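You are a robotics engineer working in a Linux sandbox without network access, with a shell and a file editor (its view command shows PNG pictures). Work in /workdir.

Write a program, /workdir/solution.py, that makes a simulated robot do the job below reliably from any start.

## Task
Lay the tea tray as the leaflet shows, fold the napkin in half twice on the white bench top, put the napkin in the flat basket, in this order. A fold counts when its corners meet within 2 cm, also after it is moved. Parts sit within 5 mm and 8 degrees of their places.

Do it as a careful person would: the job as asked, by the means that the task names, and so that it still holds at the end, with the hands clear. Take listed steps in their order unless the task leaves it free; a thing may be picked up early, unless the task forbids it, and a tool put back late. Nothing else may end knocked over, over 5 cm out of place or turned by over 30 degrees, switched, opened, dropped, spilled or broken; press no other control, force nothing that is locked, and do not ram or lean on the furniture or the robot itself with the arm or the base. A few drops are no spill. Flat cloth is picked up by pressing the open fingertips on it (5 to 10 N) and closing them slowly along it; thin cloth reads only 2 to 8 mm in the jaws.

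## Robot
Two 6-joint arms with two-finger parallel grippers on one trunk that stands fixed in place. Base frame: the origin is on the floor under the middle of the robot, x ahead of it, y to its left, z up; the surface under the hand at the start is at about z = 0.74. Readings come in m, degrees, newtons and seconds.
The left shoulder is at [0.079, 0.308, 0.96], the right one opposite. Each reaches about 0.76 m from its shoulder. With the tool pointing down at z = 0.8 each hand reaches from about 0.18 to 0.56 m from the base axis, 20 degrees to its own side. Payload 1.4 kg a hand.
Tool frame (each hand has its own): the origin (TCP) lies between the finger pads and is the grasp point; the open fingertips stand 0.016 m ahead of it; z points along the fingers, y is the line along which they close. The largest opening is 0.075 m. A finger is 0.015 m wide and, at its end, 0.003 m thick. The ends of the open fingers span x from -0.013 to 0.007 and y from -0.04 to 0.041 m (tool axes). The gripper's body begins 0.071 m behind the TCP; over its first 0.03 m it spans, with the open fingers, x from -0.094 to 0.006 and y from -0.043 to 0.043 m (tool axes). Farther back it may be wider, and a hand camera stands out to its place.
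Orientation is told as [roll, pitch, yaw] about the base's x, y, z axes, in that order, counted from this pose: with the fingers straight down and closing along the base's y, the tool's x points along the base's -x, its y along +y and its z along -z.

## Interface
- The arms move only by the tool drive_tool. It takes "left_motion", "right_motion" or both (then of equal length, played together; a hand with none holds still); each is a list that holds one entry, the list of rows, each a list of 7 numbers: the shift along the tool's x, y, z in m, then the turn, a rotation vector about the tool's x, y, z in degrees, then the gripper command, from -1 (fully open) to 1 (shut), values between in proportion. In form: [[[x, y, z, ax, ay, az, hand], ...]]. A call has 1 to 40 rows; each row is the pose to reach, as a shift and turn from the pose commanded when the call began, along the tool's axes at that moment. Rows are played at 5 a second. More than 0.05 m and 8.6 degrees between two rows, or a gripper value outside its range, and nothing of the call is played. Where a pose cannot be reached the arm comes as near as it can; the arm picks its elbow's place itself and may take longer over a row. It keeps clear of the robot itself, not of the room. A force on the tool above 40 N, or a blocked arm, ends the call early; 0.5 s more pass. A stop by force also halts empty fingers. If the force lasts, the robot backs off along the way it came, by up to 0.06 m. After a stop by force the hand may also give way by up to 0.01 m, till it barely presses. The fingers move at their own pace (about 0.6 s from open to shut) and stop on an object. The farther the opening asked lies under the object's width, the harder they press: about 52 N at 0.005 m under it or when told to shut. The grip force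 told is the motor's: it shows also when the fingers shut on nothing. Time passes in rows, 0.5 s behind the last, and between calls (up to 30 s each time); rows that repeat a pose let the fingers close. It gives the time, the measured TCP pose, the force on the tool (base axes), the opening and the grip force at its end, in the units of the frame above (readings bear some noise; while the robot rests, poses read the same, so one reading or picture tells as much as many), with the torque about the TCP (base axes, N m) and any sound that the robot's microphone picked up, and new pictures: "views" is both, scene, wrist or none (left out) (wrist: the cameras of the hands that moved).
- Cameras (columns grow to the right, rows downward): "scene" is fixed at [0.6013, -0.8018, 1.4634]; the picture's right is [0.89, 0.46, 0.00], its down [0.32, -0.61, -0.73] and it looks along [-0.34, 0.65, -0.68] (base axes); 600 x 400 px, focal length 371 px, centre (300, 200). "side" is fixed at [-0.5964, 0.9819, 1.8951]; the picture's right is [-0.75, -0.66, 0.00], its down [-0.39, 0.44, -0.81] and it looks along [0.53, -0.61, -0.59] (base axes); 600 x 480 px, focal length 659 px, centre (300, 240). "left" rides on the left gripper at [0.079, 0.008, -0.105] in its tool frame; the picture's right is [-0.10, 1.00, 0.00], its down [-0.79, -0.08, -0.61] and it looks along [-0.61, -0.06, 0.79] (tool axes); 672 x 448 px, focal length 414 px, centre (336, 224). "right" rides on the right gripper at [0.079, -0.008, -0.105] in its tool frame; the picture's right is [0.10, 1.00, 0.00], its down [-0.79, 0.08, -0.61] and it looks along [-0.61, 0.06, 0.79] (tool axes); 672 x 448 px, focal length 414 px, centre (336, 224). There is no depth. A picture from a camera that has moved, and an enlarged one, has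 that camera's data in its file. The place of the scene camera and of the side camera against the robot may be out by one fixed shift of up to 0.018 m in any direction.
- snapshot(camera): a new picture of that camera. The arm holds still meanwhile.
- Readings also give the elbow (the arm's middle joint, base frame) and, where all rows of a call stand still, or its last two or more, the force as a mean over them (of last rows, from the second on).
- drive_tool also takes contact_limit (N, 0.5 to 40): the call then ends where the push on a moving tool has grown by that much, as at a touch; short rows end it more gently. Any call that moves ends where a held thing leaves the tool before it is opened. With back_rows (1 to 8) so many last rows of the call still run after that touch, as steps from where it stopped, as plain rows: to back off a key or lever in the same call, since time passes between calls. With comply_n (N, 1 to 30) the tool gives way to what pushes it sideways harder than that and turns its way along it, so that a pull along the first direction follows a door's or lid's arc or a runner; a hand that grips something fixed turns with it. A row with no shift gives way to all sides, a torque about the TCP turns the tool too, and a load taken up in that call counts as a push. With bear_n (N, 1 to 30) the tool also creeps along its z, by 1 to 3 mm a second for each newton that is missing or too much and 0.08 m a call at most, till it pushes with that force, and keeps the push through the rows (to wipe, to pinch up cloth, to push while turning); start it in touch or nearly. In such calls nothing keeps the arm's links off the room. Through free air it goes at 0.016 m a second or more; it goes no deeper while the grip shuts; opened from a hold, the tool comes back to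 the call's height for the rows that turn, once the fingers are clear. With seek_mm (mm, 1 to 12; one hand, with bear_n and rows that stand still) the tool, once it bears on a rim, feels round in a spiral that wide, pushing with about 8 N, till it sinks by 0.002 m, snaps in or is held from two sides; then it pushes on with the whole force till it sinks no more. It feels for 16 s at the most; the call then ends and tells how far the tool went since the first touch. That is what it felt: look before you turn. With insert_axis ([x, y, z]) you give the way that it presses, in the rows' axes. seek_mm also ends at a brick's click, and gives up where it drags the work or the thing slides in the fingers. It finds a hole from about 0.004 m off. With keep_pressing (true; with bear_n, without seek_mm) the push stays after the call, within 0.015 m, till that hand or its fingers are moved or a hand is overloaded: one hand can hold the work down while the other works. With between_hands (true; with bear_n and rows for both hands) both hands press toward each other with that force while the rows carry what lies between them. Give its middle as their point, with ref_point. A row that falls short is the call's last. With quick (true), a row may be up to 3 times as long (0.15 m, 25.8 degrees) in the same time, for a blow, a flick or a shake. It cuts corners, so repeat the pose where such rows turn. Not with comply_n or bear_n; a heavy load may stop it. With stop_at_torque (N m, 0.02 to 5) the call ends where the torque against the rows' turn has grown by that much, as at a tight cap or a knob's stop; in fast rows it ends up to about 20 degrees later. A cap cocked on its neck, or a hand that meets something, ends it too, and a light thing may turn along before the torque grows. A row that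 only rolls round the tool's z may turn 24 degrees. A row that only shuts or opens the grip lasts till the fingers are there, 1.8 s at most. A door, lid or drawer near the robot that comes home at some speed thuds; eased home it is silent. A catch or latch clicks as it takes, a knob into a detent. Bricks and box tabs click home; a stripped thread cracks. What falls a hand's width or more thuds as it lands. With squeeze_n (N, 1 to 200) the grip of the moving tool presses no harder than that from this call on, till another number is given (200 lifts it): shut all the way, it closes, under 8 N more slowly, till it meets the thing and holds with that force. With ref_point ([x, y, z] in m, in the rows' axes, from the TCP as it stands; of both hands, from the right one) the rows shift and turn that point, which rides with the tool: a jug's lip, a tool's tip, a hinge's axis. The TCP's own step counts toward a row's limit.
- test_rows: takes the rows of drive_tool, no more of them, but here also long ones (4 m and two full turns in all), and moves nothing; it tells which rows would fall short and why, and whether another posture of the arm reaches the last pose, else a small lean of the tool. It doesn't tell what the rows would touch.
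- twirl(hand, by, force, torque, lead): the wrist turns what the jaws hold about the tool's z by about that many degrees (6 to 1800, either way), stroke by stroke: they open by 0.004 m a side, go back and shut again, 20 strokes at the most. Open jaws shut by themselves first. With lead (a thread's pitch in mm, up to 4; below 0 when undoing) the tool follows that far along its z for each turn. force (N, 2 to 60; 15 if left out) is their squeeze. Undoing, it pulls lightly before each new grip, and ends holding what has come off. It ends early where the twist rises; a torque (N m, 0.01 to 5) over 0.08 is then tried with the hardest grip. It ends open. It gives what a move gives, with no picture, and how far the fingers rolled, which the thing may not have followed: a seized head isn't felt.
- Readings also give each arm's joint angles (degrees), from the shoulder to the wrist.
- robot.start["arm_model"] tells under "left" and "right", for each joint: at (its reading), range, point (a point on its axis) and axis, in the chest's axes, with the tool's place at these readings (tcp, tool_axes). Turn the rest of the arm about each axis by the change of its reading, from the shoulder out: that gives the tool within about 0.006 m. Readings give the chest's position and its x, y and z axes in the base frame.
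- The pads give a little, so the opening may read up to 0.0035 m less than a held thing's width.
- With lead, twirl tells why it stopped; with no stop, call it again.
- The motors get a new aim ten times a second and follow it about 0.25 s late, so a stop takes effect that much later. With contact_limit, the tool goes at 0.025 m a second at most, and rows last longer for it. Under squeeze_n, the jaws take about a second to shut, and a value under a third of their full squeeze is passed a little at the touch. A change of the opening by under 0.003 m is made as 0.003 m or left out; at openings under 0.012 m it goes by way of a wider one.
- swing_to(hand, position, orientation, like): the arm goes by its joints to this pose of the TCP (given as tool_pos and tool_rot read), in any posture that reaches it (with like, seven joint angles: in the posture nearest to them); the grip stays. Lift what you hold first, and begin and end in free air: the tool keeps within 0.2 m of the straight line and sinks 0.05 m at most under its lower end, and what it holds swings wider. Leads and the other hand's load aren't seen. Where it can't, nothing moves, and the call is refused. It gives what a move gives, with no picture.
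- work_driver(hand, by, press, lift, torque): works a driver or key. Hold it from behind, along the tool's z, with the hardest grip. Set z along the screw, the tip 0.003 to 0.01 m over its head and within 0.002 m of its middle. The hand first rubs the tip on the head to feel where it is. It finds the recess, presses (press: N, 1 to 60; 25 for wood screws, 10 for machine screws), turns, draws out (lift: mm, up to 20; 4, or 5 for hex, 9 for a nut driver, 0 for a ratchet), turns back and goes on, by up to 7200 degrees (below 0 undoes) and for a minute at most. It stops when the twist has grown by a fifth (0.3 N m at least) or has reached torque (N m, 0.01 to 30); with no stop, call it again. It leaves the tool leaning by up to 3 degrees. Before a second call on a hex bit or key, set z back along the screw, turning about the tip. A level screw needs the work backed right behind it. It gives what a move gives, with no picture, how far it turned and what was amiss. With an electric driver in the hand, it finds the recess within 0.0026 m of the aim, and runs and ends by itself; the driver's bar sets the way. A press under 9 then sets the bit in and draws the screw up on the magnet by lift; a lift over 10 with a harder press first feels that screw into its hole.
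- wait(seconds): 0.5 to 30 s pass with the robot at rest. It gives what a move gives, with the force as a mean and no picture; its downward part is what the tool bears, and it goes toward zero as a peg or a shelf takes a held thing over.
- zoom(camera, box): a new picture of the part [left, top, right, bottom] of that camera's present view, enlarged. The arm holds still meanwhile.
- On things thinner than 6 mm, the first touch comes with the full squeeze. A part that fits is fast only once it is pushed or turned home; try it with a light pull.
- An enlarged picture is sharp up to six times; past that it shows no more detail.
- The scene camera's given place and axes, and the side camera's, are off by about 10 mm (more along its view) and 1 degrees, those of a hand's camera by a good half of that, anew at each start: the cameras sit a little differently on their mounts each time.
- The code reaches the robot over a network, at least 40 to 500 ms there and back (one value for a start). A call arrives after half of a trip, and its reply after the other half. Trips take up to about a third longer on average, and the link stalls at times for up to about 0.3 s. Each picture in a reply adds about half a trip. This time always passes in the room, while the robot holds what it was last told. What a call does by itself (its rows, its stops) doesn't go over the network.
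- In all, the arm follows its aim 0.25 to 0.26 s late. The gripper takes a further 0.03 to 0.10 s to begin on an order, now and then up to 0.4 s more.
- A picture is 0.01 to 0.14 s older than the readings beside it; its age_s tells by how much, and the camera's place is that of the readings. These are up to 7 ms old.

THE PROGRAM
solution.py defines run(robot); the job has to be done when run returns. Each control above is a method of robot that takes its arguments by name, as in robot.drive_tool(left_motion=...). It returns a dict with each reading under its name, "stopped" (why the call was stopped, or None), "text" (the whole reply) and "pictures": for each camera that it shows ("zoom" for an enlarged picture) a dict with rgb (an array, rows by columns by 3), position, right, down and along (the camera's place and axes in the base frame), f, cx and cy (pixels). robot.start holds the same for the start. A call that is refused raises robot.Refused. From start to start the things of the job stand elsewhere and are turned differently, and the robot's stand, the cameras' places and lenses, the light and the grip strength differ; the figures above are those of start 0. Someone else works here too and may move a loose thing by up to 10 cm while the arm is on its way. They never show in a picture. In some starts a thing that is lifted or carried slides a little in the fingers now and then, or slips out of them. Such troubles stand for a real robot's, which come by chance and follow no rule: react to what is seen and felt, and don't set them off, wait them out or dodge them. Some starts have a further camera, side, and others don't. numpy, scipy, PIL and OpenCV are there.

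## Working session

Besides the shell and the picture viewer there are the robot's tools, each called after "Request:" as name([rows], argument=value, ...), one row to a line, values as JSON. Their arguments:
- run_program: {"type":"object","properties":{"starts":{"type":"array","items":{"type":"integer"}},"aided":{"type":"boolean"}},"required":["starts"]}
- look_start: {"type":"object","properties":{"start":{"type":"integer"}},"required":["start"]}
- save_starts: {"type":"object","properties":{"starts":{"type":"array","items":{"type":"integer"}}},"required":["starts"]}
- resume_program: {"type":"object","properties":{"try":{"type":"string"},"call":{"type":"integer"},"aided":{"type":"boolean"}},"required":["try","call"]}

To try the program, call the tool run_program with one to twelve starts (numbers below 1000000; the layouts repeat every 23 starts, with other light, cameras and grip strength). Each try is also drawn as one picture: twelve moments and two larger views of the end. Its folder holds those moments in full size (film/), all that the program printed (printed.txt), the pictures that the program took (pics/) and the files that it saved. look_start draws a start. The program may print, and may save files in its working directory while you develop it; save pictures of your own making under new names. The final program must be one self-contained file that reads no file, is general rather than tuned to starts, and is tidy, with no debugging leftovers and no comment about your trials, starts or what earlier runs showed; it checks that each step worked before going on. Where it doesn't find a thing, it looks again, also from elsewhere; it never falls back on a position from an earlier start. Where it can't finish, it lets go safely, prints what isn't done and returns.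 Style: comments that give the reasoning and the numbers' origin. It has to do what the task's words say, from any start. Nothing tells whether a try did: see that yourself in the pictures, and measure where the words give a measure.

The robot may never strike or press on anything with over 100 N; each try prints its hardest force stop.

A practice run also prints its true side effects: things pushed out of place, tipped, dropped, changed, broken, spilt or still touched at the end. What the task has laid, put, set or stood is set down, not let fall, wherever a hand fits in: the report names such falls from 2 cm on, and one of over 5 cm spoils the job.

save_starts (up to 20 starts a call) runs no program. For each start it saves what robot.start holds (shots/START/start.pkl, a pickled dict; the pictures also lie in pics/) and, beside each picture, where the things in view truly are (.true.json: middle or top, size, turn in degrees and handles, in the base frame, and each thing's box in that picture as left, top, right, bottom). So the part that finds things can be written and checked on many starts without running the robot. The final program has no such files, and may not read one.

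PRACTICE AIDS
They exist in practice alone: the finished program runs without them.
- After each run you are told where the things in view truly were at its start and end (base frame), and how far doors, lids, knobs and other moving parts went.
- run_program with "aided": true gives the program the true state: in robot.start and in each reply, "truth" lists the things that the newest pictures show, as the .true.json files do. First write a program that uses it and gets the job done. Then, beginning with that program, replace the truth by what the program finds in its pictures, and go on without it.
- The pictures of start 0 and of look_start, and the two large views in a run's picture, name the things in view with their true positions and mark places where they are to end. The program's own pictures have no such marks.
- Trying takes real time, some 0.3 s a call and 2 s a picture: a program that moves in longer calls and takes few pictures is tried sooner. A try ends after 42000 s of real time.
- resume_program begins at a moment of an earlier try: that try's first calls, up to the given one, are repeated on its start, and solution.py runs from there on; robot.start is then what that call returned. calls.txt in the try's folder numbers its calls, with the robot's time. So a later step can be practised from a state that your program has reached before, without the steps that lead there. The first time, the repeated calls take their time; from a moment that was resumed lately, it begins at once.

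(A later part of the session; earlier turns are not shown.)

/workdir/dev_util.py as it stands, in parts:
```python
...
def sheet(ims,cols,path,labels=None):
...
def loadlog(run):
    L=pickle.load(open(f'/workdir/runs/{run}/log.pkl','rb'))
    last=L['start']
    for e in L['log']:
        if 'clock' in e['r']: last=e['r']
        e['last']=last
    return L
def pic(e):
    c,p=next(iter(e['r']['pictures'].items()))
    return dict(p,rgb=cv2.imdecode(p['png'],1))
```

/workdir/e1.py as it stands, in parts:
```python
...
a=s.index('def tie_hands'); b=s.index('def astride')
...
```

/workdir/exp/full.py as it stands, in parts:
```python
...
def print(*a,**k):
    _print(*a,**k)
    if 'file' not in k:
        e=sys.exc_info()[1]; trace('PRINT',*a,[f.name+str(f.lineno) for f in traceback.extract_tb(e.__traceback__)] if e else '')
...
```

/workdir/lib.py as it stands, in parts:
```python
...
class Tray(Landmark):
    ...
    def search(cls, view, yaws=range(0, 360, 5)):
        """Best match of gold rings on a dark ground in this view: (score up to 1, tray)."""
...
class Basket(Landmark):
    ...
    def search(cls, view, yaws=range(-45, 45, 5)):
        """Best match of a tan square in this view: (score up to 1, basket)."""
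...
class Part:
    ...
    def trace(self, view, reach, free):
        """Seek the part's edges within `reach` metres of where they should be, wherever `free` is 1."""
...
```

```bash
cd /workdir; cat > t132.py <<'E'
import glob,re,sys,numpy as np
def parse(l):
    v=[list(map(int,m.split(','))) for m in re.findall(r'\[(-?\d+,-?\d+,-?\d+)\]',l)]
    return np.array(v[:4],float),np.array(v[4]),int(re.search(r'MAX (\d+)',l)[1]),l.split('MAX')[1].split()[2]
def f(P): 
    b,t=P[0]-P[1],P[3]-P[2]; o=P[2]-P[1]
    return '%3d,%3d|%3d,%3d|%3d,%3d'%(b[0],b[1],t[0],t[1],o[0],o[1])
print('cols: L1-L2 | L4-L3 | L3-L2')
for run in sys.argv[1:]:
  for d in sorted(glob.glob(f'runs/{run}_start*')):
    row=d[-3:]; worm=False; seen=False; extra=''
    for l in open(d+'/trace.txt'):
        w=l.split()
        if len(w)<2: continue
        if w[1]=='VARIANT': row+=' V'+w[2]
        if w[1]=='WORM': print(row); row='     W%s'%w[2]; worm=True; first=True
        if w[1] in('EMPTY','GAVE','STOP'): row+=' '+' '.join(w[1:5])
        if w[1]=='went': row+=' %s>%s'%(w[2],w[3].split(',')[0][1:])
        if w[1]=='ironed': row+=' iron'+w[2]
        if w[1]=='corner' and 'turn' in l: row+=' '+' '.join(w[2:])
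        if 'MAX' in l:
            P,at,m,gap=parse(l)
            if w[1]=='packet': seen=True
            if not seen or w[1] in('entry','in') or (w[1]=='down' and not worm): continue
            if worm and w[1] in('down','low'): D=P[3]-P[2]; row+=' (%d,%d)'%(D[0],D[1]); continue
            if w[1]=='low': D=P[3]-P[2]; row+=' (%d,%d)'%(D[0],D[1]); continue
            row+=f'  {w[1][:3]} {f(P)} m{m:2d}'+(f' g{gap}' if w[1]=='gripped' else '')
    print(row)
E
python3 t132.py 048
```

```text
cols: L1-L2 | L4-L3 | L3-L2
209 V1  pac   4,  0|  9, -8| -3,  4 m11 (18,-5) iron2.2  gri   4,  0| 26, -9| -3,  4 m28 g1.8  bas   7,  0| 36,-17| -2,  1 m39 [-76,81,0] turn -1 box [-79.,-64.,0.] [81.,81.,0.]
     W2 (35,-16) 12>-7 (25,-16)  don   3,  1| 23,-17|  1,  2 m28
     W2 (23,-17) 12>-8 (10,-18)  don   1,  1| 11,-18|  0,  3 m26
     W9 (11,-18) 10>7 (23,-18) 21>15 (21,-17)  don   5,  1| 23,-16|  0,  2 m29
     W1 (23,-16) 10>-8 (25,-15) 21>-15 (13,-17)  don   1,  1| 11,-18|  0,  2 m25
210 V2  pac   5,  0|  7, -8|  2,  8 m11 (11,-8) iron1.8  gri   6,  0| 20,-11|  1,  8 m22 g1.7  bas   7,  1| 55,-21| -3,  2 m65 [-74,106,0] turn -12 box [-92.,-55.,0.] [89.,108.,0.]
     W0 (56,-21) 7>-2 (43,-23) 14>-7 (54,-21)  don   7,  2| 55,-22| -3,  2 m64
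     W0 (55,-22) 7>-2 (49,-23) 14>-7 (52,-21)  don   7,  0| 52,-21| -1,  1 m59
     W9 (52,-21) 10>7 (38,-25) 21>15 (51,-25)  don   6, -1| 51,-24|  0,  1 m60
     W3 (52,-23) 7>0 (42,-23) 14>-4 (50,-21)  don   8,  0| 52,-21|  0,  0 m58
211 V0 GAVE UP the napkin
212 V2  pac   2, -1|  6, -7|  0,  4 m 9 (17,-7) iron7.0  gri   2, -1| 17, -7|  1,  6 m18 g3.2  bas   2,  0| 19, -4|  4, 10 m24 [-40,76,0] turn 1 box [-52.,-77.,0.] [105.,79.,0.]
     W3 (19,-4) 7>-2 (19,-5) 14>-6 (20,-5)  don   1,  0| 19, -4|  2,  8 m22
     W3 (18,-4) 7>-2 (16,-7) 14>-5 (17,-6)  don   1,  1| 17, -5|  3, 10 m21
     W9 (16,-5) 10>7 (19,-6) 21>14 (16,-7)  don   1, -1| 14, -7|  7, 10 m22
     W2 (16,-7) 12>-8 (16,-6)  don   1, -1| 16, -6|  5, 10 m21
230 V0  pac   3,  2|  5, -7| -2,  2 m 9  gri   3,  2|  5, -8|  0,  3 m 9 g2.6  bas   1,  1| 16, -6|  5,  2 m20 [-55,66,0] turn 1 box [-61.,-77.,0.] [101.,75.,0.]
     W0 (16,-6) 7>-5 (13,-7) 14>-9 (14,-6)  don   0,  1| 14, -7|  5,  3 m19
     W0 (14,-7) 7>-3 (13,-6) 14>-7 (14,-8)  don   0,  0| 13, -8|  4,  2 m18
     W9 (13,-8) 10>7 (18,-12) 21>15 (14,-9)  don   1,  0| 14, -7|  6,  1 m20
     W1 (14,-7) 10>-7 (12,-9) 21>-12 (14,-9)  don   1,  1| 14, -8|  5,  1 m20
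232 V1  pac   2,  1| 10, -5| -8,  0 m14 (13,-6) iron3.3  gri   2,  0| 16, -9| -9, -1 m19 g2.6  bas   5,  1| 20, -9| -9, -2 m22 [-47,74,0] turn 1 box [-49.,-70.,0.] [96.,86.,0.]
     W1 (13,-15) 10>-7 (12,-13) 21>-17 (13,-13)  don   5,  2| 14,-12|-10, -1 m18
     W1 (11,-13) 10>-8 (11,-12) 21>-17 (13,-12)  don   4,  2| 12,-12|-10, -3 m17
     W9 (13,-11) 10>8 (32,-2) 21>15 (16,-9)  don   5,  2| 16,-11| -8,  0 m19
     W2 (16,-11) 12>-7 (17,-9)  don   6,  1| 17, -9| -8, -2 m19
235 V2  pac   5,  1|  8, -7| -2,  3 m10 (9,-8) iron3.7  gri   4,  2| 12, -9| -2,  4 m14 g2.6  bas  -4,  1| 19, -5| -1,  4 m22 [-48,68,0] turn 1 box [-55.,-75.,0.] [102.,76.,0.]
     W2 (19,-5) 12>-9 (18,-4)  don  -4,  1| 19, -5| -1,  4 m22
     W2 (23,-5) 12>-8 (22,-3)  don  -2,  2| 23, -3| -2,  3 m23
     W9 (23,-3) 10>8 (20,-9) 21>15 (22,-4)  don  -2,  3| 22, -5|  0,  3 m24
     W3 (22,-5) 7>-3 (21,-7) 14>-4 (22,-5)  don  -2,  2| 22, -4|  0,  3 m24
239 V0  pac   8,  2|  7,-10|  5, 12 m13  gri   7,  2| 12,-10|  4, 10 m16 g3.1  bas   3,  1| 17, -7|  0,  3 m18 [-58,75,0] turn 0 box [-68.,-73.,0.] [95.,80.,0.]
     W3 (16,-7) 7>-6 (16,-9) 14>-5 (17,-8)  don   3,  1| 17, -8|  0,  3 m19
     W3 (17,-8) 7>-3 (15,-10) 14>-5 (18,-9)  don   3,  1| 17, -7|  0,  3 m18
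     W9 (17,-8) 10>7 (19,-11) 21>17 (11,-11)  don   2,  1| 12,-11|  7,  5 m20
     W0 (12,-11) 7>-2 (10,-12) 14>-8 (13,-11)  don   3,  1| 12,-13|  8,  6 m21
242 V1  pac   4, -1|  8, -8| -2,  5 m11 (11,-9) iron12.0  gri   4, -2| 17,-16|  2,  1 m23 g2.7  bas   7,  1| 20,-12|  9, -6 m34 [-73,80,0] turn 0 box [-74.,-70.,0.] [92.,80.,0.]
     W0 (20,-12) 7>-4 (19,-13) 14>-8 (20,-12)  don   8,  1| 19,-12| 10, -6 m34
     W0 (20,-12) 7>-3 (20,-14) 14>-10 (21,-13)  don   4,  1| 20,-13|  6, -6 m32
     W9 (20,-13) 10>7 (30,-15) 21>18 (18,-17)  don   7,  1| 17,-17| 10, -6 m35
     W2 (21,-13) 12>-7 (21,-12)  don   5,  1| 21,-11|  7, -7 m32
245 V2  pac   3,  1|  9, -8|  2,  7 m12 (8,-7) iron13.9  gri   3,  0| 11,-10|  1,  5 m15 g2.9  bas   2,  1| 12, -9| 17, 16 m30 [-58,63,0] turn 2 box [-59.,-82.,0.] [96.,84.,0.]
     W1 (11,-9) 10>-7 (10,-10) 21>-15 (12,-9)  don   1,  1| 12, -8| 17, 16 m30
     W1 (10,-9) 10>-7 (10,-10) 21>-17 (10,-9)  don   2,  3|  9,-10| 17, 17 m26
     W9 (9,-10) 10>6 (15,-13) 21>14 (5,-11)  don   4,  3|  5,-11| 20, 18 m26
     W3 (5,-11) 7>-3 (6,-13) 14>-7 (5,-13)  don   4,  4|  7,-12| 19, 18 m26
247 V0  pac  -1,  4| 13, -6|  4, 11 m19  gri  -2,  5| 40, -5|  5, 10 m47 g2.9  bas   2,  4| 39, -2| 29, 13 m68 [-71,72,0] turn -4 box [-87.,-78.,0.] [105.,83.,0.]
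     W2 (38,-2) 12>-9 (44,-5)  don   2,  4| 42, -5| 30, 14 m72
     W2 (42,-5) 12>-8 (44,-5)  don   1,  4| 43, -5| 28, 14 m72
     W9 (43,-5) 10>9 (25,0) 21>16 (37,0)  don   1,  4| 40,  2| 32,  7 m72
     W0 (39,2) 7>-2 (35,4) 14>-6 (43,1)  don   1,  4| 40,  0| 32, 10 m72
250 V1  pac   2, -1|  6, -8|  6, 14 m16 (10,-7) iron3.5  gri   1, -3| 16, -9|  8, 12 m24 g2.5  bas -19,-10| 17, -2|  7, 14 m49 [-90,43,0] turn 14 box [-90.,-86.,0.] [88.,91.,0.]
     W3 (18,-3) 7>-3 (16,-5) 14>-6 (19,-4)  don -12,-10| 16, -3|  6, 13 m40
     W3 (16,-3) 7>-4 (13,-7) 14>-6 (15,-4)  don  -7,-10| 15, -4|  6, 15 m34
     W9 (15,-5) 10>6 (11,-9) 21>13 (14,-5)  don -15,-13| 15, -2|  8, 14 m45
     W1 (15,-2) 10>-4 (6,-8) 21>-13 (15,-4)  don -13,-13| 15, -3|  3, 14 m39
```

```bash
cd /workdir; cat > t133.py <<'E'
import glob,re,sys,numpy as np
def parse(l):
    v=[list(map(int,m.split(','))) for m in re.findall(r'\[(-?\d+,-?\d+,-?\d+)\]',l)]
    return np.array(v[:4],float),np.array(v[4]),int(re.search(r'MAX (\d+)',l)[1]),l.split('MAX')[1].split()[2]
def f(P): 
    b,t=P[0]-P[1],P[3]-P[2]; o=P[2]-P[1]
    return '%3d,%3d|%3d,%3d|%3d,%3d'%(b[0],b[1],t[0],t[1],o[0],o[1])
for run in sys.argv[1:]:
  for d in sorted(glob.glob(f'runs/{run}_start*')):
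    g={}; var=''
    for l in open(d+'/trace.txt'):
        w=l.split()
        if len(w)>2 and w[1]=='VARIANT': var=w[2]
        if len(w)>1 and 'MAX' in l:
            if w[1]=='packet' and 'in' not in g: g={}
            if 'basket' not in g: g[w[1]]=parse(l)
    if 'packet' not in g: continue
    row=d[7:].replace('_start','/')+' '+var
    for k in('packet','gripped','entry','in','basket'):
        if k in g:
            P,at,m,gap=g[k]
            if k in('entry','in') or (k=='basket' and run<'048'): P=np.c_[-P[:,1],P[:,0],P[:,2]]
            row+=f' {k[:2]}{f(P)}'+(f' g{gap}' if k in('gripped','in') else '')
    print(row)
E
python3 t133.py 047 048; ls runs/048_start230/pics | tail -30
```

```text
7/211  pa 16,  2|  7, -8|-21,  5 gr 15,  1| 13, -7|-20, -1 g3.0 en 16, -1| 11, -8|-20,  1 in 16,  1|  6, -7|-23,  3 g2.6 ba 16,  2|  7, -8|-21,  5
7/236  pa  5, -4| 15, -1|-10,  0 gr  3, -4| 17, -3| -8,  2 g2.9 en  5, -2| 23,  2| -6, -2 in  1, -2| 23, -1| -8, -2 g2.5 ba  1, -2| 21, -2| -7,  2
7/239  pa  0, 24|  3, -7| -5, 29 gr -6, 28| 10, -4|-12, 44 g2.6 en  1, 28| 12, -3|  0, 32 in 13, 35| 15, -1| 16,-21 g2.4 ba 14, 35| 14,  1| 16,-20
7/245  pa 10,  4| 12, -5| -3,  1 gr  9,  3| 21, -9| -3, -3 g2.6 en 10,  4| 24, -8| -3, -4 in  3,  2| 28, -4| -4, -5 g2.3 ba  3,  0| 28, -6| -5, -5
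7/247  pa 16,  3| 11, -6|-16, -2 gr 18,  6| 10, -6|-24, -8 g2.9 en 19,  4| 10, -6|-26, -7 in 16,  2| 10, -7|-17, -1 g2.5 ba 16,  2| 11, -6|-16, -2
7/248  pa  9, -2|  5,-10| -5,  2 gr 10, -1| 12, -9| -7,  1 g2.6 en  9,  3| 28,  1| -9,  2 in  9,  2| 25, -1| -7,  3 g2.3 ba  9,  2| 24, -2| -7,  4
7/251  pa  8,  0| 10, -5|-13,  0 gr  7,  0| 15, -8|-13,  0 g2.5 en  7,  1| 20, -5|-12, -2 in  1, -1| 22, -2| -8, -1 g2.2 ba  0, -1| 22, -2| -9, -1
7/252  pa  9, -3| 27, -5| -6, 12 gr  7,  0| 16,-10|-11,  1 g2.2 en  8,  0| 24, -6|-12,  3 in 10, -3| 27, -4| -5, 11 g2.2 ba  9, -3| 27, -5| -6, 12
7/254  pa  9,  2| 11, -7|  0, 11 ba  6,  6| 13,  0| -6,  9
7/256  pa 17, -2| 13,-10|-11,  0 gr 11,  1| 11,-13|-11,  2 g2.4 en 13, -2| 10,-14|-10,  0 in 17, -3| 12,-11|-12,  1 g2.2 ba 17, -4| 12,-11|-11,  2
7/261  pa 14,  5|  9, -9| -1, 10 gr 13,  5|  9, -9|  3,  8 g2.5 en 12,  5| 12, -9|  4,  2 in  3,  1| 15,-10|  1,  4 g2.5 ba  2,  1| 16,-11| -1,  5
7/263  pa 43,  1| 11, -9| -3,  4 gr 44, -1| 16,-11| -2,  0 g3.1 en 43, -3| 18, -8| -1, -6 in  3,  0| 23, -4| -1, -6 g2.8 ba  3, -1| 22, -5| -2, -7
8/209 1 pa  4,  0|  9, -8| -3,  4 gr  4,  0| 26, -9| -3,  4 g1.8 en  5,  1| 37,-12| -3,  3 in  7,  1| 39,-20| -3,  0 g1.8 ba  7,  0| 36,-17| -2,  1
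8/210 2 pa  5,  0|  7, -8|  2,  8 gr  6,  0| 20,-11|  1,  8 g1.7 en  5,  0| 48,-36|  2,  8 in  7,  0| 58,-26| -3,  1 g1.7 ba  7,  1| 55,-21| -3,  2
8/212 2 pa  2, -1|  6, -7|  0,  4 gr  2, -1| 17, -7|  1,  6 g3.2 en  1,  0| 17, -5|  5,  8 in  1,  1| 19, -3|  6,  9 g3.2 ba  2,  0| 19, -4|  4, 10
8/230 0 pa  3,  2|  5, -7| -2,  2 gr  3,  2|  5, -8|  0,  3 g2.6 en  3,  2| 14, -6|  0,  2 in  0,  1| 15, -5|  4,  2 g2.6 ba  1,  1| 16, -6|  5,  2
8/232 1 pa  2,  1| 10, -5| -8,  0 gr  2,  0| 16, -9| -9, -1 g2.6 en  3,  0| 15,-10| -9, -1 in  5,  1| 20, -9|-10, -2 g2.6 ba  5,  1| 20, -9| -9, -2
8/235 2 pa  5,  1|  8, -7| -2,  3 gr  4,  2| 12, -9| -2,  4 g2.6 en  2,  1| 18, -5| -2,  4 in -5,  2| 19, -6| -1,  4 g3.0 ba -4,  1| 19, -5| -1,  4
8/239 0 pa  8,  2|  7,-10|  5, 12 gr  7,  2| 12,-10|  4, 10 g3.1 en  7,  1| 13, -9|  2,  6 in  2,  1| 17, -7|  0,  3 g2.4 ba  3,  1| 17, -7|  0,  3
8/242 1 pa  4, -1|  8, -8| -2,  5 gr  4, -2| 17,-16|  2,  1 g2.7 en  3, -2| 16,-18|  6, -4 in  6,  1| 20,-14|  9, -6 g2.7 ba  7,  1| 20,-12|  9, -6
8/245 2 pa  3,  1|  9, -8|  2,  7 gr  3,  0| 11,-10|  1,  5 g2.9 en  2,  1| 11, -9|  3,  6 in  2,  2| 12, -9| 17, 16 g2.9 ba  2,  1| 12, -9| 17, 16
8/247 0 pa -1,  4| 13, -6|  4, 11 gr -2,  5| 40, -5|  5, 10 g2.9 en  0,  6| 41, -8| 16, 11 in  1,  3| 42, -1| 29, 11 g2.5 ba  2,  4| 39, -2| 29, 13
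8/250 1 pa  2, -1|  6, -8|  6, 14 gr  1, -3| 16, -9|  8, 12 g2.5 en  0, -1| 17, -6|  8, 13 in-24, -9| 17, -2|  9, 13 g2.5 ba-19,-10| 17, -2|  7, 14
048_right.json
048_right.png
051_right.json
051_right.png
069_left.json
069_left.png
072_left.json
072_left.png
088_left.json
088_left.png
100_right.json
100_right.png
105_right.json
105_right.png
135_right.json
135_right.png
137_right.json
137_right.png
140_right.json
140_right.png
149_right.json
149_right.png
156_right.json
156_right.png
158_right.json
158_right.png
172_right.json
172_right.png
188_right.json
188_right.png
```

```bash
cd /workdir; cat t124.py; for s in 230 242 235 247; do grep -n -E "basketview|ridge" runs/048_start$s/*.txt | head -5; done; ls runs/048_start230; python3 - <<'E'
from dev_util import *
for s in (230,242,235,247):
    L=loadlog(f'048_start{s}')
    print(s,[(i,e.get('tag')) for i,e in enumerate(L['log']) if e['r'].get('pictures') and e.get('tag')])
E
```

```text
import sys
from dev_util import *
# crop round the napkin: t124.py cols RUN/start/n,n
cols=int(sys.argv[1]); ims=[];lab=[]
for spec in sys.argv[2:]:
    run,s,ns=spec.split('/'); L=loadlog(f'{run}_start{s}')
    for n in map(int,ns.split(',')):
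        e=[e for e in L['log'] if e['r'].get('pictures') and e['n']<=n][-1]; im=pic(e)['rgb'][::-1,::-1]
        f=im.astype(float); red=((f[...,0]>1.7*f[...,1])&(f[...,0]>1.5*f[...,2])&(f[...,0]>50)&(f[...,2]>.8*f[...,1])).astype(np.uint8)
        red=cv2.morphologyEx(red,cv2.MORPH_CLOSE,np.ones((15,15))); k,lb,st,c=cv2.connectedComponentsWithStats(red)
        i=1+st[1:,4].argmax(); x,y,w,h=st[i,:4]; m=max(w,h)//2+15; cx,cy=x+w//2,y+h//2
        im=cv2.getRectSubPix(np.ascontiguousarray(im),(2*m,2*m),(float(cx),float(cy)))
        im=(255*(np.clip(im/np.percentile(im,97),0,1))**.7).astype(np.uint8)
        ims.append(cv2.resize(im,(400,400),interpolation=cv2.INTER_CUBIC)); lab.append(f"{s} {e['n']}")
sheet(ims,cols,'v/a.png',lab)
calls.txt
film
film.png
log.pkl
pics
printed.txt
solution.py
trace.txt
230 [(109, 'basketview'), (111, 'basketview'), (122, 'ridge'), (128, 'basketview2')]
242 [(114, 'basketview'), (116, 'basketview'), (127, 'ridge'), (133, 'basketview2')]
235 [(111, 'basketview'), (113, 'basketview'), (128, 'basketview2'), (130, 'basketview2')]
247 [(103, 'basketview'), (119, 'basketview2')]
```

```bash
cd /workdir; cat > t134.py <<'E'
import sys
from dev_util import *
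# t134.py cols RUN/start/tag[/k]  crops round the napkin
cols=int(sys.argv[1]); ims=[];lab=[]
for spec in sys.argv[2:]:
    run,s,tag,*k=spec.split('/'); L=loadlog(f'{run}_start{s}')
    es=[e for e in L['log'] if e['r'].get('pictures') and e.get('tag')==tag]
    if not es: continue
    e=es[int(k[0]) if k else 0]; im=pic(e)['rgb'][::-1,::-1]
    f=im.astype(float); red=((f[...,0]>1.7*f[...,1])&(f[...,0]>1.5*f[...,2])&(f[...,0]>40)&(f[...,2]>.8*f[...,1])).astype(np.uint8)
    red=cv2.morphologyEx(red,cv2.MORPH_CLOSE,np.ones((15,15))); k,lb,st,c=cv2.connectedComponentsWithStats(red)
    i=1+st[1:,4].argmax(); x,y,w,h=st[i,:4]; m=max(w,h)//2+20; cx,cy=x+w//2,y+h//2
    im=cv2.getRectSubPix(np.ascontiguousarray(im),(2*m,2*m),(float(cx),float(cy)))
    im=(255*(np.clip(im/np.percentile(im,97),0,1))**.7).astype(np.uint8)
    ims.append(cv2.resize(im,(440,440),interpolation=cv2.INTER_CUBIC)); lab.append(f"{s} {tag}")
sheet(ims,cols,'v/a.png',lab)
E
python3 t134.py 3 048/230/basketview 048/242/basketview 048/235/basketview 048/247/basketview 048/230/ridge 048/242/ridge
```

```text
(no output)
```

View /workdir/v/a.png

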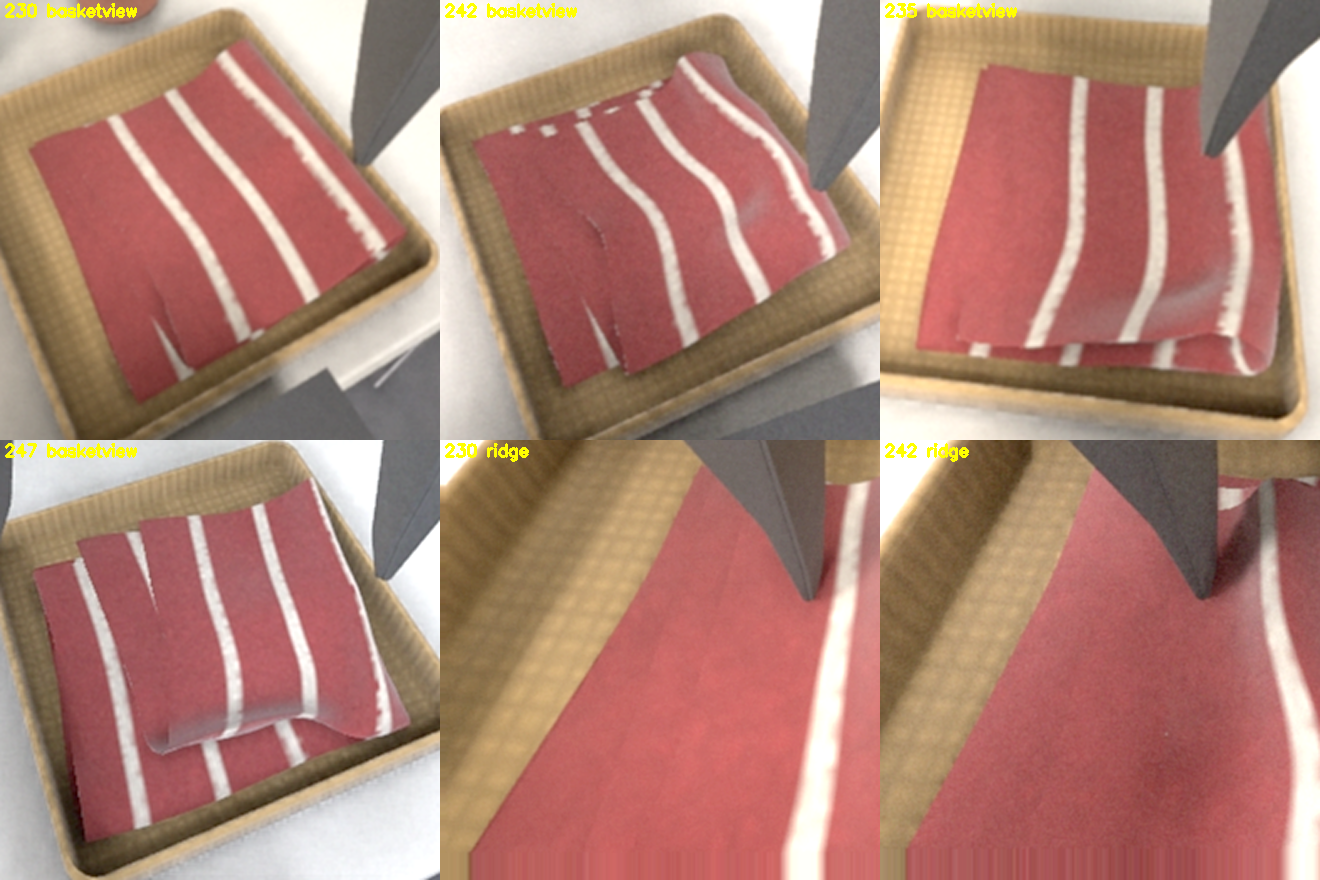

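```bash
cd /workdir; cat exp/zf.py; for s in 209 232 235 242 247; do echo == $s; sed -n '/ packet /,$p' runs/046_start$s/trace.txt | grep -v -E "slow|CLOTH|unmoved" | cut -c1-130; done
```

```text
USE='230 232 235 239 242 245 247 250 210 211 209 212'.split()
W=91
def bench_packet(room):
    packet=PROBE[0]=room.cloth.near_left(room.napkin.way); probe('packet',packet); return packet
def basket_jog(robot,room,kind,over,force):
    right=room.body.right; trace('VARIANT',0,kind,over,force)
    box=PROBE[0]=Sheet(room.basket.place,basket_sheet(room).way-np.pi/2); probe('packet',box)
    C=nap(robot)[ORDER]; top=box.local(C[3]); du,dv=-W-over-top[0],W+over-top[1]
    start=box.pinch(right,top[0]+45,top[1]-45,8,0,0,0,0)
    plan=Planner(room).arrange([[Station(start,((),(10,20),(),(45,-45)))]])
    ways={'diag':[du*box.u+dv*box.v],'uv':[du*box.u,du*box.u+dv*box.v],'u':[du*box.u]}[kind]
    trace('travel',round(du),round(dv)); stroke(room,plan.stages[0][0],[w/1e3 for w in ways],force); probe('done',box)
    robot.tag='basketview'; find_napkin(room,BENCH+.009); robot.tag=''
def tried(room,f,*a):
    try: f(*a)
    except Trouble as e: trace('EMPTY',e); set_cloth_down(room); back_off(room); find_napkin(room,BENCH+.005)
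def bench_jog(room,side,travel,force):
    right=room.body.right; trace('VARIANT',0,side,travel,force); packet=bench_packet(room)
    if side=='u': p=packet.local(room.cloth.hem(packet.at(60,118),-packet.u)); fence=packet.pinch(right,p[0]-7,118,0,90,0,0,90)
    else: p=packet.local(room.cloth.hem(packet.at(35,90),packet.v)); fence=packet.pinch(right,35,p[1]+7,0,0,0,0,-90)
    plan=Planner(room).arrange([[Station(fence,((),(),(10,-10,20,-20),(180,-180)),.064)]])
    if not plan.stages: trace('no plan'); return
    room.park(room.body.left); jog(room,plan.stages[0][0],.064,travel/1e3,force); probe('done',packet); find_napkin(room,BENCH+.005)
def corner_test(room,depth,lean):
    right=room.body.right; trace('VARIANT',0,'corner',depth,lean); packet=bench_packet(room)
    out=unit(packet.u-packet.v); tip=room.cloth.farthest(out)
    grip=Pinch(right,tip-depth/1e3*out+.001*UP,packet.way+rad(45),rad(lean),0.,rad(90))
    plan=Planner(room).arrange([[Station(grip,((15,30),(),(10,-10,-20),(-180,)),.05,partial(crease_company,.05))]])
    if not plan.stages: trace('no plan'); return
    grip=plan.stages[0][0]; trace('cost',round(plan.cost,1),np.degrees([grip.way-packet.way,grip.tilt,grip.spin]).round()); room.park(room.body.left)
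    take_crease(room,grip,.05,False); probe('gripped',packet); picture('shut',None,right)
    move(room,[[grip.shifted(.022*UP+.008*packet.u)],[grip.shifted(.045*UP+.025*packet.u)]],.008); probe('in',packet); picture('up',packet.at(140,60,10))
    end=grip.shifted(.008*UP+.035*packet.u); move(room,[[end]],.008); let_go(room,[end],.04); move(room,[raised([right.pinch],.03)]); probe('done',packet); find_napkin(room,BENCH+.005)
@guarded
def run(robot,room,n):
    i=USE.index(n) if n in USE else 0; PICS[0]=False; TRUST[0]=1e9
    room.napkin=Sheet(at_height(nap(robot).mean(0),BENCH),0.)
    globals()['was_moved']=lambda room,thing:False
    fold_napkin(room)
    if i%2==0:
        for side in('u','v'): tried(room,bench_jog,room,side,(20,28)[i//2%2],(5,8)[i//4%2])
    else: tried(room,corner_test,room,(12,18)[i//2%2],(35,25)[i//4%2])
    trace('VARIANT',0,'stow')
    for attempt in range(3):
        try: stow(room,attempt); break
        except Trouble as e: trace('EMPTY',e); set_cloth_down(room); back_off(room); find_napkin(room,BENCH+.005)
    move(room,[raised([room.body.right.pinch],.03)]); probe('basket',basket_sheet(room)); robot.tag='basketview'; find_napkin(room,BENCH+.009); robot.tag=''
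    V=[('diag',3,4),('uv',3,4),('diag',10,4),('diag',3,7),('uv',10,7),('u',6,4)]
    for k in(i//2,i//2+2+i%2): tried(room,basket_jog,robot,room,*V[k%6])
== 209
79 packet [4,-7,-1] [-2,0,-1] [-7,7,0] [5,0,1] at [1,149,2] MAX 17 74.6 74.6 
87 down [4,-7,-1] [-2,0,-1] [-7,7,0] [5,0,1] at [1,149,2] MAX 17 74.6 63.6 
88 low [3,-7,-2] [-2,0,-1] [-5,7,1] [4,0,2] at [1,149,3] MAX 15 74.6 34.5 
90 done [3,-7,-1] [-2,0,-1] [-5,7,0] [4,0,1] at [0,149,2] MAX 16 74.6 34.5 
94 VARIANT 0 v 28 5
94 packet [3,-7,-1] [-2,0,-1] [-5,7,0] [4,0,1] at [2,149,2] MAX 16 74.6 74.6 
103 down [3,-7,-1] [-2,0,-1] [-5,7,0] [4,0,1] at [2,149,2] MAX 16 74.6 63.6 
104 low [3,-3,-2] [1,2,-2] [-9,3,-2] [5,-2,5] at [3,148,3] MAX 15 74.6 35.0 
106 done [3,-7,-1] [-2,-1,-1] [-8,5,-1] [7,3,2] at [1,156,2] MAX 17 74.6 34.8 
110 VARIANT 0 stow
110 packet [4,-7,-1] [-2,-1,-1] [-8,5,-1] [7,3,2] at [2,145,2] MAX 17 74.6 74.8 152
125 gripped [3,-7,-1] [-3,0,-1] [-10,5,0] [10,2,2] at [3,141,2] MAX 20 74.6 11.0 
127 entry [-5,-4,-1] [-2,4,-1] [2,11,0] [4,-11,2] at [104,247,2] MAX 22 74.6 11.0 
129 in [-2,-4,-1] [-2,6,-1] [3,10,0] [1,-12,2] at [53,42,6] MAX 22 74.6 11.0 
132 basket [-2,-4,-1] [-2,6,-1] [3,10,0] [1,-12,2] at [57,43,6] MAX 22 74.6 40.0 
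136 VARIANT 0 u 6 4
136 packet [4,-2,-1] [-6,-2,-1] [-10,3,0] [12,1,2] at [-43,57,6] MAX 22 74.6 75.0 
136 travel -66 40
141 down [4,-2,-1] [-6,-2,-1] [-10,3,0] [12,1,2] at [-43,57,6] MAX 22 74.6 0.0 
142 lag [-0.217,6.302,0.] [-3.2,-1.8,4.]
143 lag [-0.349,-0.969,0.] [-3.5,-1.7,3.2]
143 low [0,-2,-6] [-1,-3,-5] [-1,6,-4] [1,-2,14] at [-94,58,10] MAX 20 74.6 0.0 
146 done [0,-2,-5] [-1,-3,-5] [-2,6,-3] [3,-1,14] at [-93,58,10] MAX 19 74.6 0.0 
148 VARIANT 0 uv 3 4
148 packet [0,-2,-5] [-1,-3,-5] [-2,6,-3] [3,-1,14] at [-93,58,10] MAX 19 74.6 74.8 
148 travel -5 37
155 down [0,-2,-5] [-1,-3,-5] [-2,6,-4] [3,-1,14] at [-93,58,10] MAX 20 74.6 0.0 
156 lag [-3.358,-0.84,0.] [0.5,0.1,-0.3]
157 lag [-1.876,-0.879,0.] [6.8,0.8,0.]
158 lag [-0.571,0.624,0.] [3.6,0.6,-0.5]
158 low [-1,-1,-6] [-1,-2,-6] [-2,6,-4] [4,-2,15] at [-93,57,11] MAX 20 74.6 0.0 
159 lag [-0.525,-1.774,0.] [-5.1,-0.3,1.]
159 low [0,-5,-5] [-1,-6,-5] [-1,3,-4] [1,9,13] at [-93,74,10] MAX 23 74.6 0.0 
162 done [-1,-4,-5] [-1,-7,-5] [-2,3,-4] [4,8,13] at [-93,74,10] MAX 23 74.6 0.0 
== 232
75 packet [7,1,-1] [1,1,0] [-9,4,0] [1,-5,2] at [8,154,2] MAX 17 74.9 74.9 
75 cost 0.0 [45.,0.,90.]
87 gripped [8,0,-2] [1,1,-1] [-10,3,1] [1,-4,2] at [9,153,3] MAX 18 74.9 1.7 
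89 in [8,2,-2] [2,1,-1] [-10,2,1] [1,-5,2] at [28,127,3] MAX 18 74.9 1.7 
94 done [8,1,-2] [1,1,-1] [-11,2,1] [1,-4,2] at [27,128,3] MAX 19 74.9 39.6 
98 VARIANT 0 stow
98 packet [8,0,-2] [2,1,-1] [-11,4,1] [1,-5,2] at [8,153,3] MAX 19 74.9 74.6 148
113 gripped [8,1,-1] [1,1,0] [-11,3,0] [1,-5,2] at [9,153,2] MAX 18 74.9 11.6 
115 entry [4,-7,-1] [2,0,0] [-1,12,0] [-5,-5,2] at [113,238,2] MAX 20 74.9 11.2 
117 in [5,-10,-1] [2,1,-1] [0,14,-1] [-7,-5,2] at [62,35,6] MAX 24 74.9 11.2 
120 basket [4,-10,-1] [1,1,-1] [0,14,-1] [-6,-5,2] at [66,32,6] MAX 24 74.9 40.3 
124 VARIANT 0 diag 3 4
124 packet [10,4,-1] [-1,1,-1] [-14,0,-1] [5,-6,2] at [-32,66,6] MAX 24 74.9 74.9 
124 travel -67 34
132 down [10,4,-1] [-1,1,-1] [-13,1,-1] [5,-6,2] at [-32,66,6] MAX 23 74.9 0.0 
133 lag [2.878,4.293,0.] [-7.6,-1.9,4.3]
134 lag [0.35,-0.488,0.] [-4.3,-1.8,2.8]
134 low [1,5,-5] [0,0,-5] [-1,-2,-6] [0,-4,17] at [-90,89,10] MAX 23 74.9 0.0 
137 done [1,6,-5] [0,0,-5] [-1,-2,-5] [0,-5,15] at [-90,88,10] MAX 22 74.9 0.0 
139 VARIANT 0 diag 3 7
139 packet [1,6,-5] [0,0,-5] [-1,-2,-5] [0,-5,15] at [-90,88,10] MAX 22 74.9 74.9 
139 travel -4 10
147 down [1,5,-5] [1,0,-5] [-1,-1,-5] [-1,-5,15] at [-90,89,10] MAX 22 74.9 0.0 
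148 lag [7.669,1.179,0.] [-3.7,-1.3,5.]
149 lag [3.119,0.096,0.] [-6.1,-1.4,4.4]
150 lag [-0.987,0.763,0.] [-6.8,-0.5,4.4]
150 low [1,4,-6] [0,0,-6] [-1,-2,-7] [-1,-2,18] at [-90,94,11] MAX 24 74.9 0.0 
153 done [1,4,-5] [1,0,-5] [-1,-1,-5] [0,-2,15] at [-90,94,10] MAX 20 74.9 0.0 
== 235
79 packet [4,1,-1] [0,3,0] [-6,3,0] [2,-6,2] at [8,154,2] MAX 12 74.7 74.7 
86 down [4,1,-1] [0,3,0] [-6,3,0] [2,-6,2] at [8,154,2] MAX 12 74.7 63.6 
87 low [3,1,-5] [0,2,-4] [-4,4,4] [1,-6,5] at [9,153,6] MAX 12 74.7 36.6 
89 done [6,1,-1] [2,3,0] [-7,3,-1] [-1,-7,1] at [5,152,2] MAX 12 74.7 36.6 
93 VARIANT 0 v 28 5
93 packet [6,1,-1] [2,3,0] [-6,3,-1] [-1,-7,1] at [9,152,2] MAX 12 74.7 74.7 
101 down [7,2,-1] [2,2,0] [-7,3,-1] [-2,-7,1] at [9,151,2] MAX 13 74.7 63.6 
102 low [6,0,-3] [3,0,-2] [-8,2,-2] [-1,-2,6] at [9,150,4] MAX 14 74.7 34.8 
104 done [6,-1,-1] [1,0,0] [-7,3,-1] [1,-1,2] at [9,156,2] MAX 13 74.7 34.8 
108 VARIANT 0 stow
108 packet [6,-1,-1] [1,0,0] [-7,3,-1] [1,-1,2] at [6,151,2] MAX 13 74.7 74.7 151
118 gripped [1,0,-1] [-5,0,0] [-14,1,-1] [19,-1,1] at [13,154,2] MAX 33 74.7 2.2 
120 entry [-1,2,-1] [-2,7,0] [-4,16,-1] [7,-25,1] at [126,236,2] MAX 42 74.7 2.2 
122 in [-4,1,-1] [-4,7,-1] [4,15,0] [4,-24,1] at [72,42,6] MAX 38 74.7 1.9 
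125 basket [-4,1,-1] [-4,7,-1] [4,15,0] [3,-23,1] at [75,43,6] MAX 37 74.7 40.3 
129 VARIANT 0 uv 3 4
129 packet [-1,-4,-1] [-7,-4,-1] [-15,4,0] [23,3,1] at [-43,75,6] MAX 37 74.7 75.1 
129 travel -74 16
138 down [-1,-3,-1] [-7,-4,-1] [-14,4,0] [23,3,1] at [-42,75,6] MAX 37 74.7 0.0 
139 lag [-1.152,5.214,0.] [-4.6,-1.2,4.7]
140 lag [-1.751,0.617,0.] [2.6,-1.6,2.8]
140 low [-1,-4,-8] [-2,-4,-7] [-2,6,-4] [6,2,19] at [-98,55,12] MAX 28 74.7 0.0 
141 lag [9.966,1.555,0.] [-4.9,0.9,3.9]
142 lag [0.132,-0.137,0.] [-7.2,0.1,4.]
142 low [-1,-6,-8] [-1,-3,-6] [-1,5,-2] [3,4,17] at [-98,65,13] MAX 27 74.7 0.0 
145 done [-1,-6,-8] [-1,-4,-5] [-1,5,-1] [3,4,15] at [-99,65,13] MAX 25 74.7 0.0 
147 VARIANT 0 diag 3 7
147 packet [-1,-6,-8] [-1,-4,-5] [-1,5,-1] [3,4,15] at [-99,65,13] MAX 25 74.7 75.1 
147 travel 1 25
154 down [-1,-6,-9] [-1,-4,-6] [-1,6,-1] [3,3,15] at [-99,65,13] MAX 26 74.7 0.0 
155 lag [13.992,-1.31,0.] [-5.9,1.1,4.7]
156 lag [1.907,0.425,0.] [-6.4,0.7,5.8]
156 low [-2,-6,-7] [-2,-4,-6] [-3,5,-2] [7,5,14] at [-97,91,12] MAX 24 74.7 0.0 
159 done [-3,-5,-6] [-2,-3,-5] [-3,5,-1] [8,4,12] at [-97,91,11] MAX 23 74.7 0.0 
== 242
82 packet [5,0,-1] [0,3,0] [-9,1,0] [3,-5,2] at [8,153,2] MAX 13 75.0 75.0 
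91 down [5,0,-1] [0,3,0] [-9,1,0] [3,-5,2] at [8,153,2] MAX 13 75.0 63.9 
92 low [3,1,-4] [-1,3,-3] [-3,3,3] [1,-7,4] at [3,152,5] MAX 12 75.0 43.2 
94 done [6,1,-1] [1,3,0] [-7,2,-1] [0,-6,1] at [-1,151,2] MAX 12 75.0 43.3 
96 VARIANT 0 v 20 8
96 packet [6,1,-1] [1,3,0] [-7,2,-1] [0,-6,1] at [10,151,2] MAX 12 75.0 75.0 
103 down [5,1,-1] [1,3,0] [-6,3,-1] [-1,-6,1] at [11,151,2] MAX 11 75.0 64.0 
104 low [6,0,-2] [1,0,-1] [-7,1,-1] [0,-1,3] at [12,154,3] MAX 12 75.0 42.7 
106 done [6,-1,-1] [1,1,0] [-8,3,-1] [1,-4,2] at [13,157,2] MAX 13 75.0 42.9 
110 VARIANT 0 stow
110 packet [6,0,-1] [1,1,0] [-8,3,-1] [1,-4,2] at [9,150,2] MAX 13 75.0 74.9 153
124 gripped [1,1,-1] [-2,4,0] [-11,2,-1] [11,-7,3] at [14,153,2] MAX 23 75.0 2.0 
126 entry [2,0,-1] [4,2,0] [3,11,-1] [-8,-13,2] at [162,210,2] MAX 26 75.0 2.0 
128 in [2,1,-1] [3,4,0] [1,11,0] [-6,-15,2] at [80,47,6] MAX 27 75.0 2.0 
131 basket [2,0,-1] [2,4,0] [2,11,0] [-6,-15,2] at [82,47,6] MAX 27 75.0 40.3 
135 VARIANT 0 diag 10 4
135 packet [0,2,-1] [-4,2,0] [-11,2,0] [15,-6,2] at [-47,82,6] MAX 27 75.0 75.0 
135 travel -69 25
143 down [0,2,-1] [-4,2,0] [-11,2,-1] [15,-6,2] at [-47,82,6] MAX 27 75.0 0.0 
144 lag [-1.045,4.88,0.] [-4.1,-1.4,4.2]
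145 lag [-1.68,0.491,0.] [2.7,-0.8,3.2]
145 low [-2,1,-10] [-2,2,-8] [-2,4,-5] [5,-6,22] at [-102,87,14] MAX 32 75.0 0.0 
148 done [-2,0,-7] [-1,1,-6] [-1,3,-4] [4,-4,16] at [-103,88,12] MAX 23 75.0 0.0 
152 VARIANT 0 uv 10 7
152 packet [-2,0,-7] [-1,1,-6] [-1,3,-4] [4,-4,16] at [-103,88,12] MAX 23 75.0 75.0 
152 travel -2 17
161 down [-1,0,-6] [-1,1,-5] [-1,3,-4] [3,-4,14] at [-103,88,11] MAX 21 75.0 0.0 
162 lag [-1.757,1.24,0.] [-1.,-1.1,7.2]
163 lag [-2.183,0.947,0.] [2.6,-1.5,2.3]
164 lag [-2.107,0.784,0.] [3.9,-1.4,3.9]
164 low [-1,0,-6] [-1,1,-5] [-1,3,-3] [3,-4,14] at [-103,88,11] MAX 21 75.0 0.0 
165 lag [12.207,2.,0.] [-5.1,-1.5,5.8]
166 lag [1.465,0.521,0.] [-6.8,-0.1,6.9]
166 low [-2,0,-6] [-1,1,-6] [-1,2,-4] [4,-3,15] at [-103,100,11] MAX 21 75.0 0.0 
169 done [-3,0,-6] [-2,0,-5] [-2,2,-4] [7,-2,14] at [-102,100,11] MAX 21 75.0 0.0 
== 247
80 packet [6,4,-1] [-1,-1,-1] [-5,3,0] [0,-6,1] at [10,152,2] MAX 12 74.9 74.9 
88 down [6,4,-1] [-1,-1,-1] [-5,3,0] [0,-6,1] at [10,152,2] MAX 12 74.9 64.1 
89 low [2,4,-3] [0,-1,-3] [-2,5,3] [1,-7,3] at [7,150,4] MAX 12 74.9 35.6 
91 done [7,4,-1] [1,-1,-1] [-5,4,-1] [-3,-7,2] at [2,150,2] MAX 15 74.9 36.0 
93 VARIANT 0 v 28 8
93 packet [7,4,-1] [1,-1,-1] [-5,4,-1] [-3,-7,2] at [10,152,2] MAX 15 74.9 74.9 
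101 down [7,4,-2] [1,-1,-1] [-5,4,-2] [-3,-7,4] at [10,152,3] MAX 15 74.9 63.7 
102 low [6,-1,-4] [1,0,-4] [-6,1,-3] [-1,0,10] at [11,151,5] MAX 15 74.9 36.7 
104 done [6,-2,-1] [1,-2,0] [-5,5,-1] [-2,-2,1] at [10,155,2] MAX 13 74.9 36.4 
106 VARIANT 0 stow
106 packet [6,-2,-1] [1,-2,0] [-5,5,-1] [-2,-2,1] at [9,151,2] MAX 13 74.9 74.5 151
118 gripped [3,1,-1] [-2,-2,-1] [-9,5,-1] [8,-4,4] at [-3,143,2] MAX 19 74.9 1.8 
120 entry [1,-1,-1] [-4,6,-1] [2,13,-1] [1,-18,2] at [137,240,2] MAX 31 74.9 1.8 
122 in [-2,1,-1] [-6,9,-1] [5,14,-1] [3,-24,2] at [66,49,6] MAX 38 74.9 1.8 
125 basket [-2,0,-1] [-7,8,-1] [4,15,-1] [5,-23,2] at [60,48,6] MAX 38 74.9 40.0 
129 VARIANT 0 diag 3 7
129 packet [0,-2,-1] [-8,-7,-1] [-15,4,-1] [23,5,2] at [-48,60,6] MAX 38 74.9 74.9 
129 travel -70 28
137 down [0,-2,-1] [-8,-7,-1] [-15,4,-1] [23,5,2] at [-48,60,6] MAX 38 74.9 0.0 
138 lag [-0.637,7.799,0.] [-4.7,-0.6,3.3]
139 lag [-2.649,-2.169,0.] [3.6,-2.8,1.9]
140 lag [-1.913,-0.617,0.] [5.,-1.4,2.5]
140 low [-3,-3,-6] [-3,-10,-5] [-3,6,-4] [10,6,16] at [-104,81,10] MAX 28 74.9 0.0 
143 done [-3,-3,-5] [-3,-10,-4] [-3,6,-3] [10,6,11] at [-104,81,9] MAX 24 74.9 0.0 
147 VARIANT 0 u 6 4
147 packet [-3,-3,-5] [-3,-10,-4] [-3,6,-3] [10,6,11] at [-104,81,9] MAX 24 74.9 74.9 
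147 travel -2 9
155 down [-3,-3,-5] [-3,-10,-4] [-3,6,-3] [10,6,11] at [-104,81,9] MAX 24 74.9 0.0 
156 lag [-3.13,1.575,0.] [0.6,-1.1,2.]
157 lag [-2.722,0.989,0.] [4.9,-1.6,-0.7]
158 lag [-0.447,-0.104,0.] [3.9,-1.2,-0.7]
158 low [-3,-2,-5] [-3,-9,-5] [-3,7,-3] [10,5,12] at [-104,81,10] MAX 24 74.9 0.0 
161 done [-3,-3,-5] [-3,-10,-4] [-3,6,-3] [10,6,11] at [-104,81,9] MAX 24 74.9 0.0 
```

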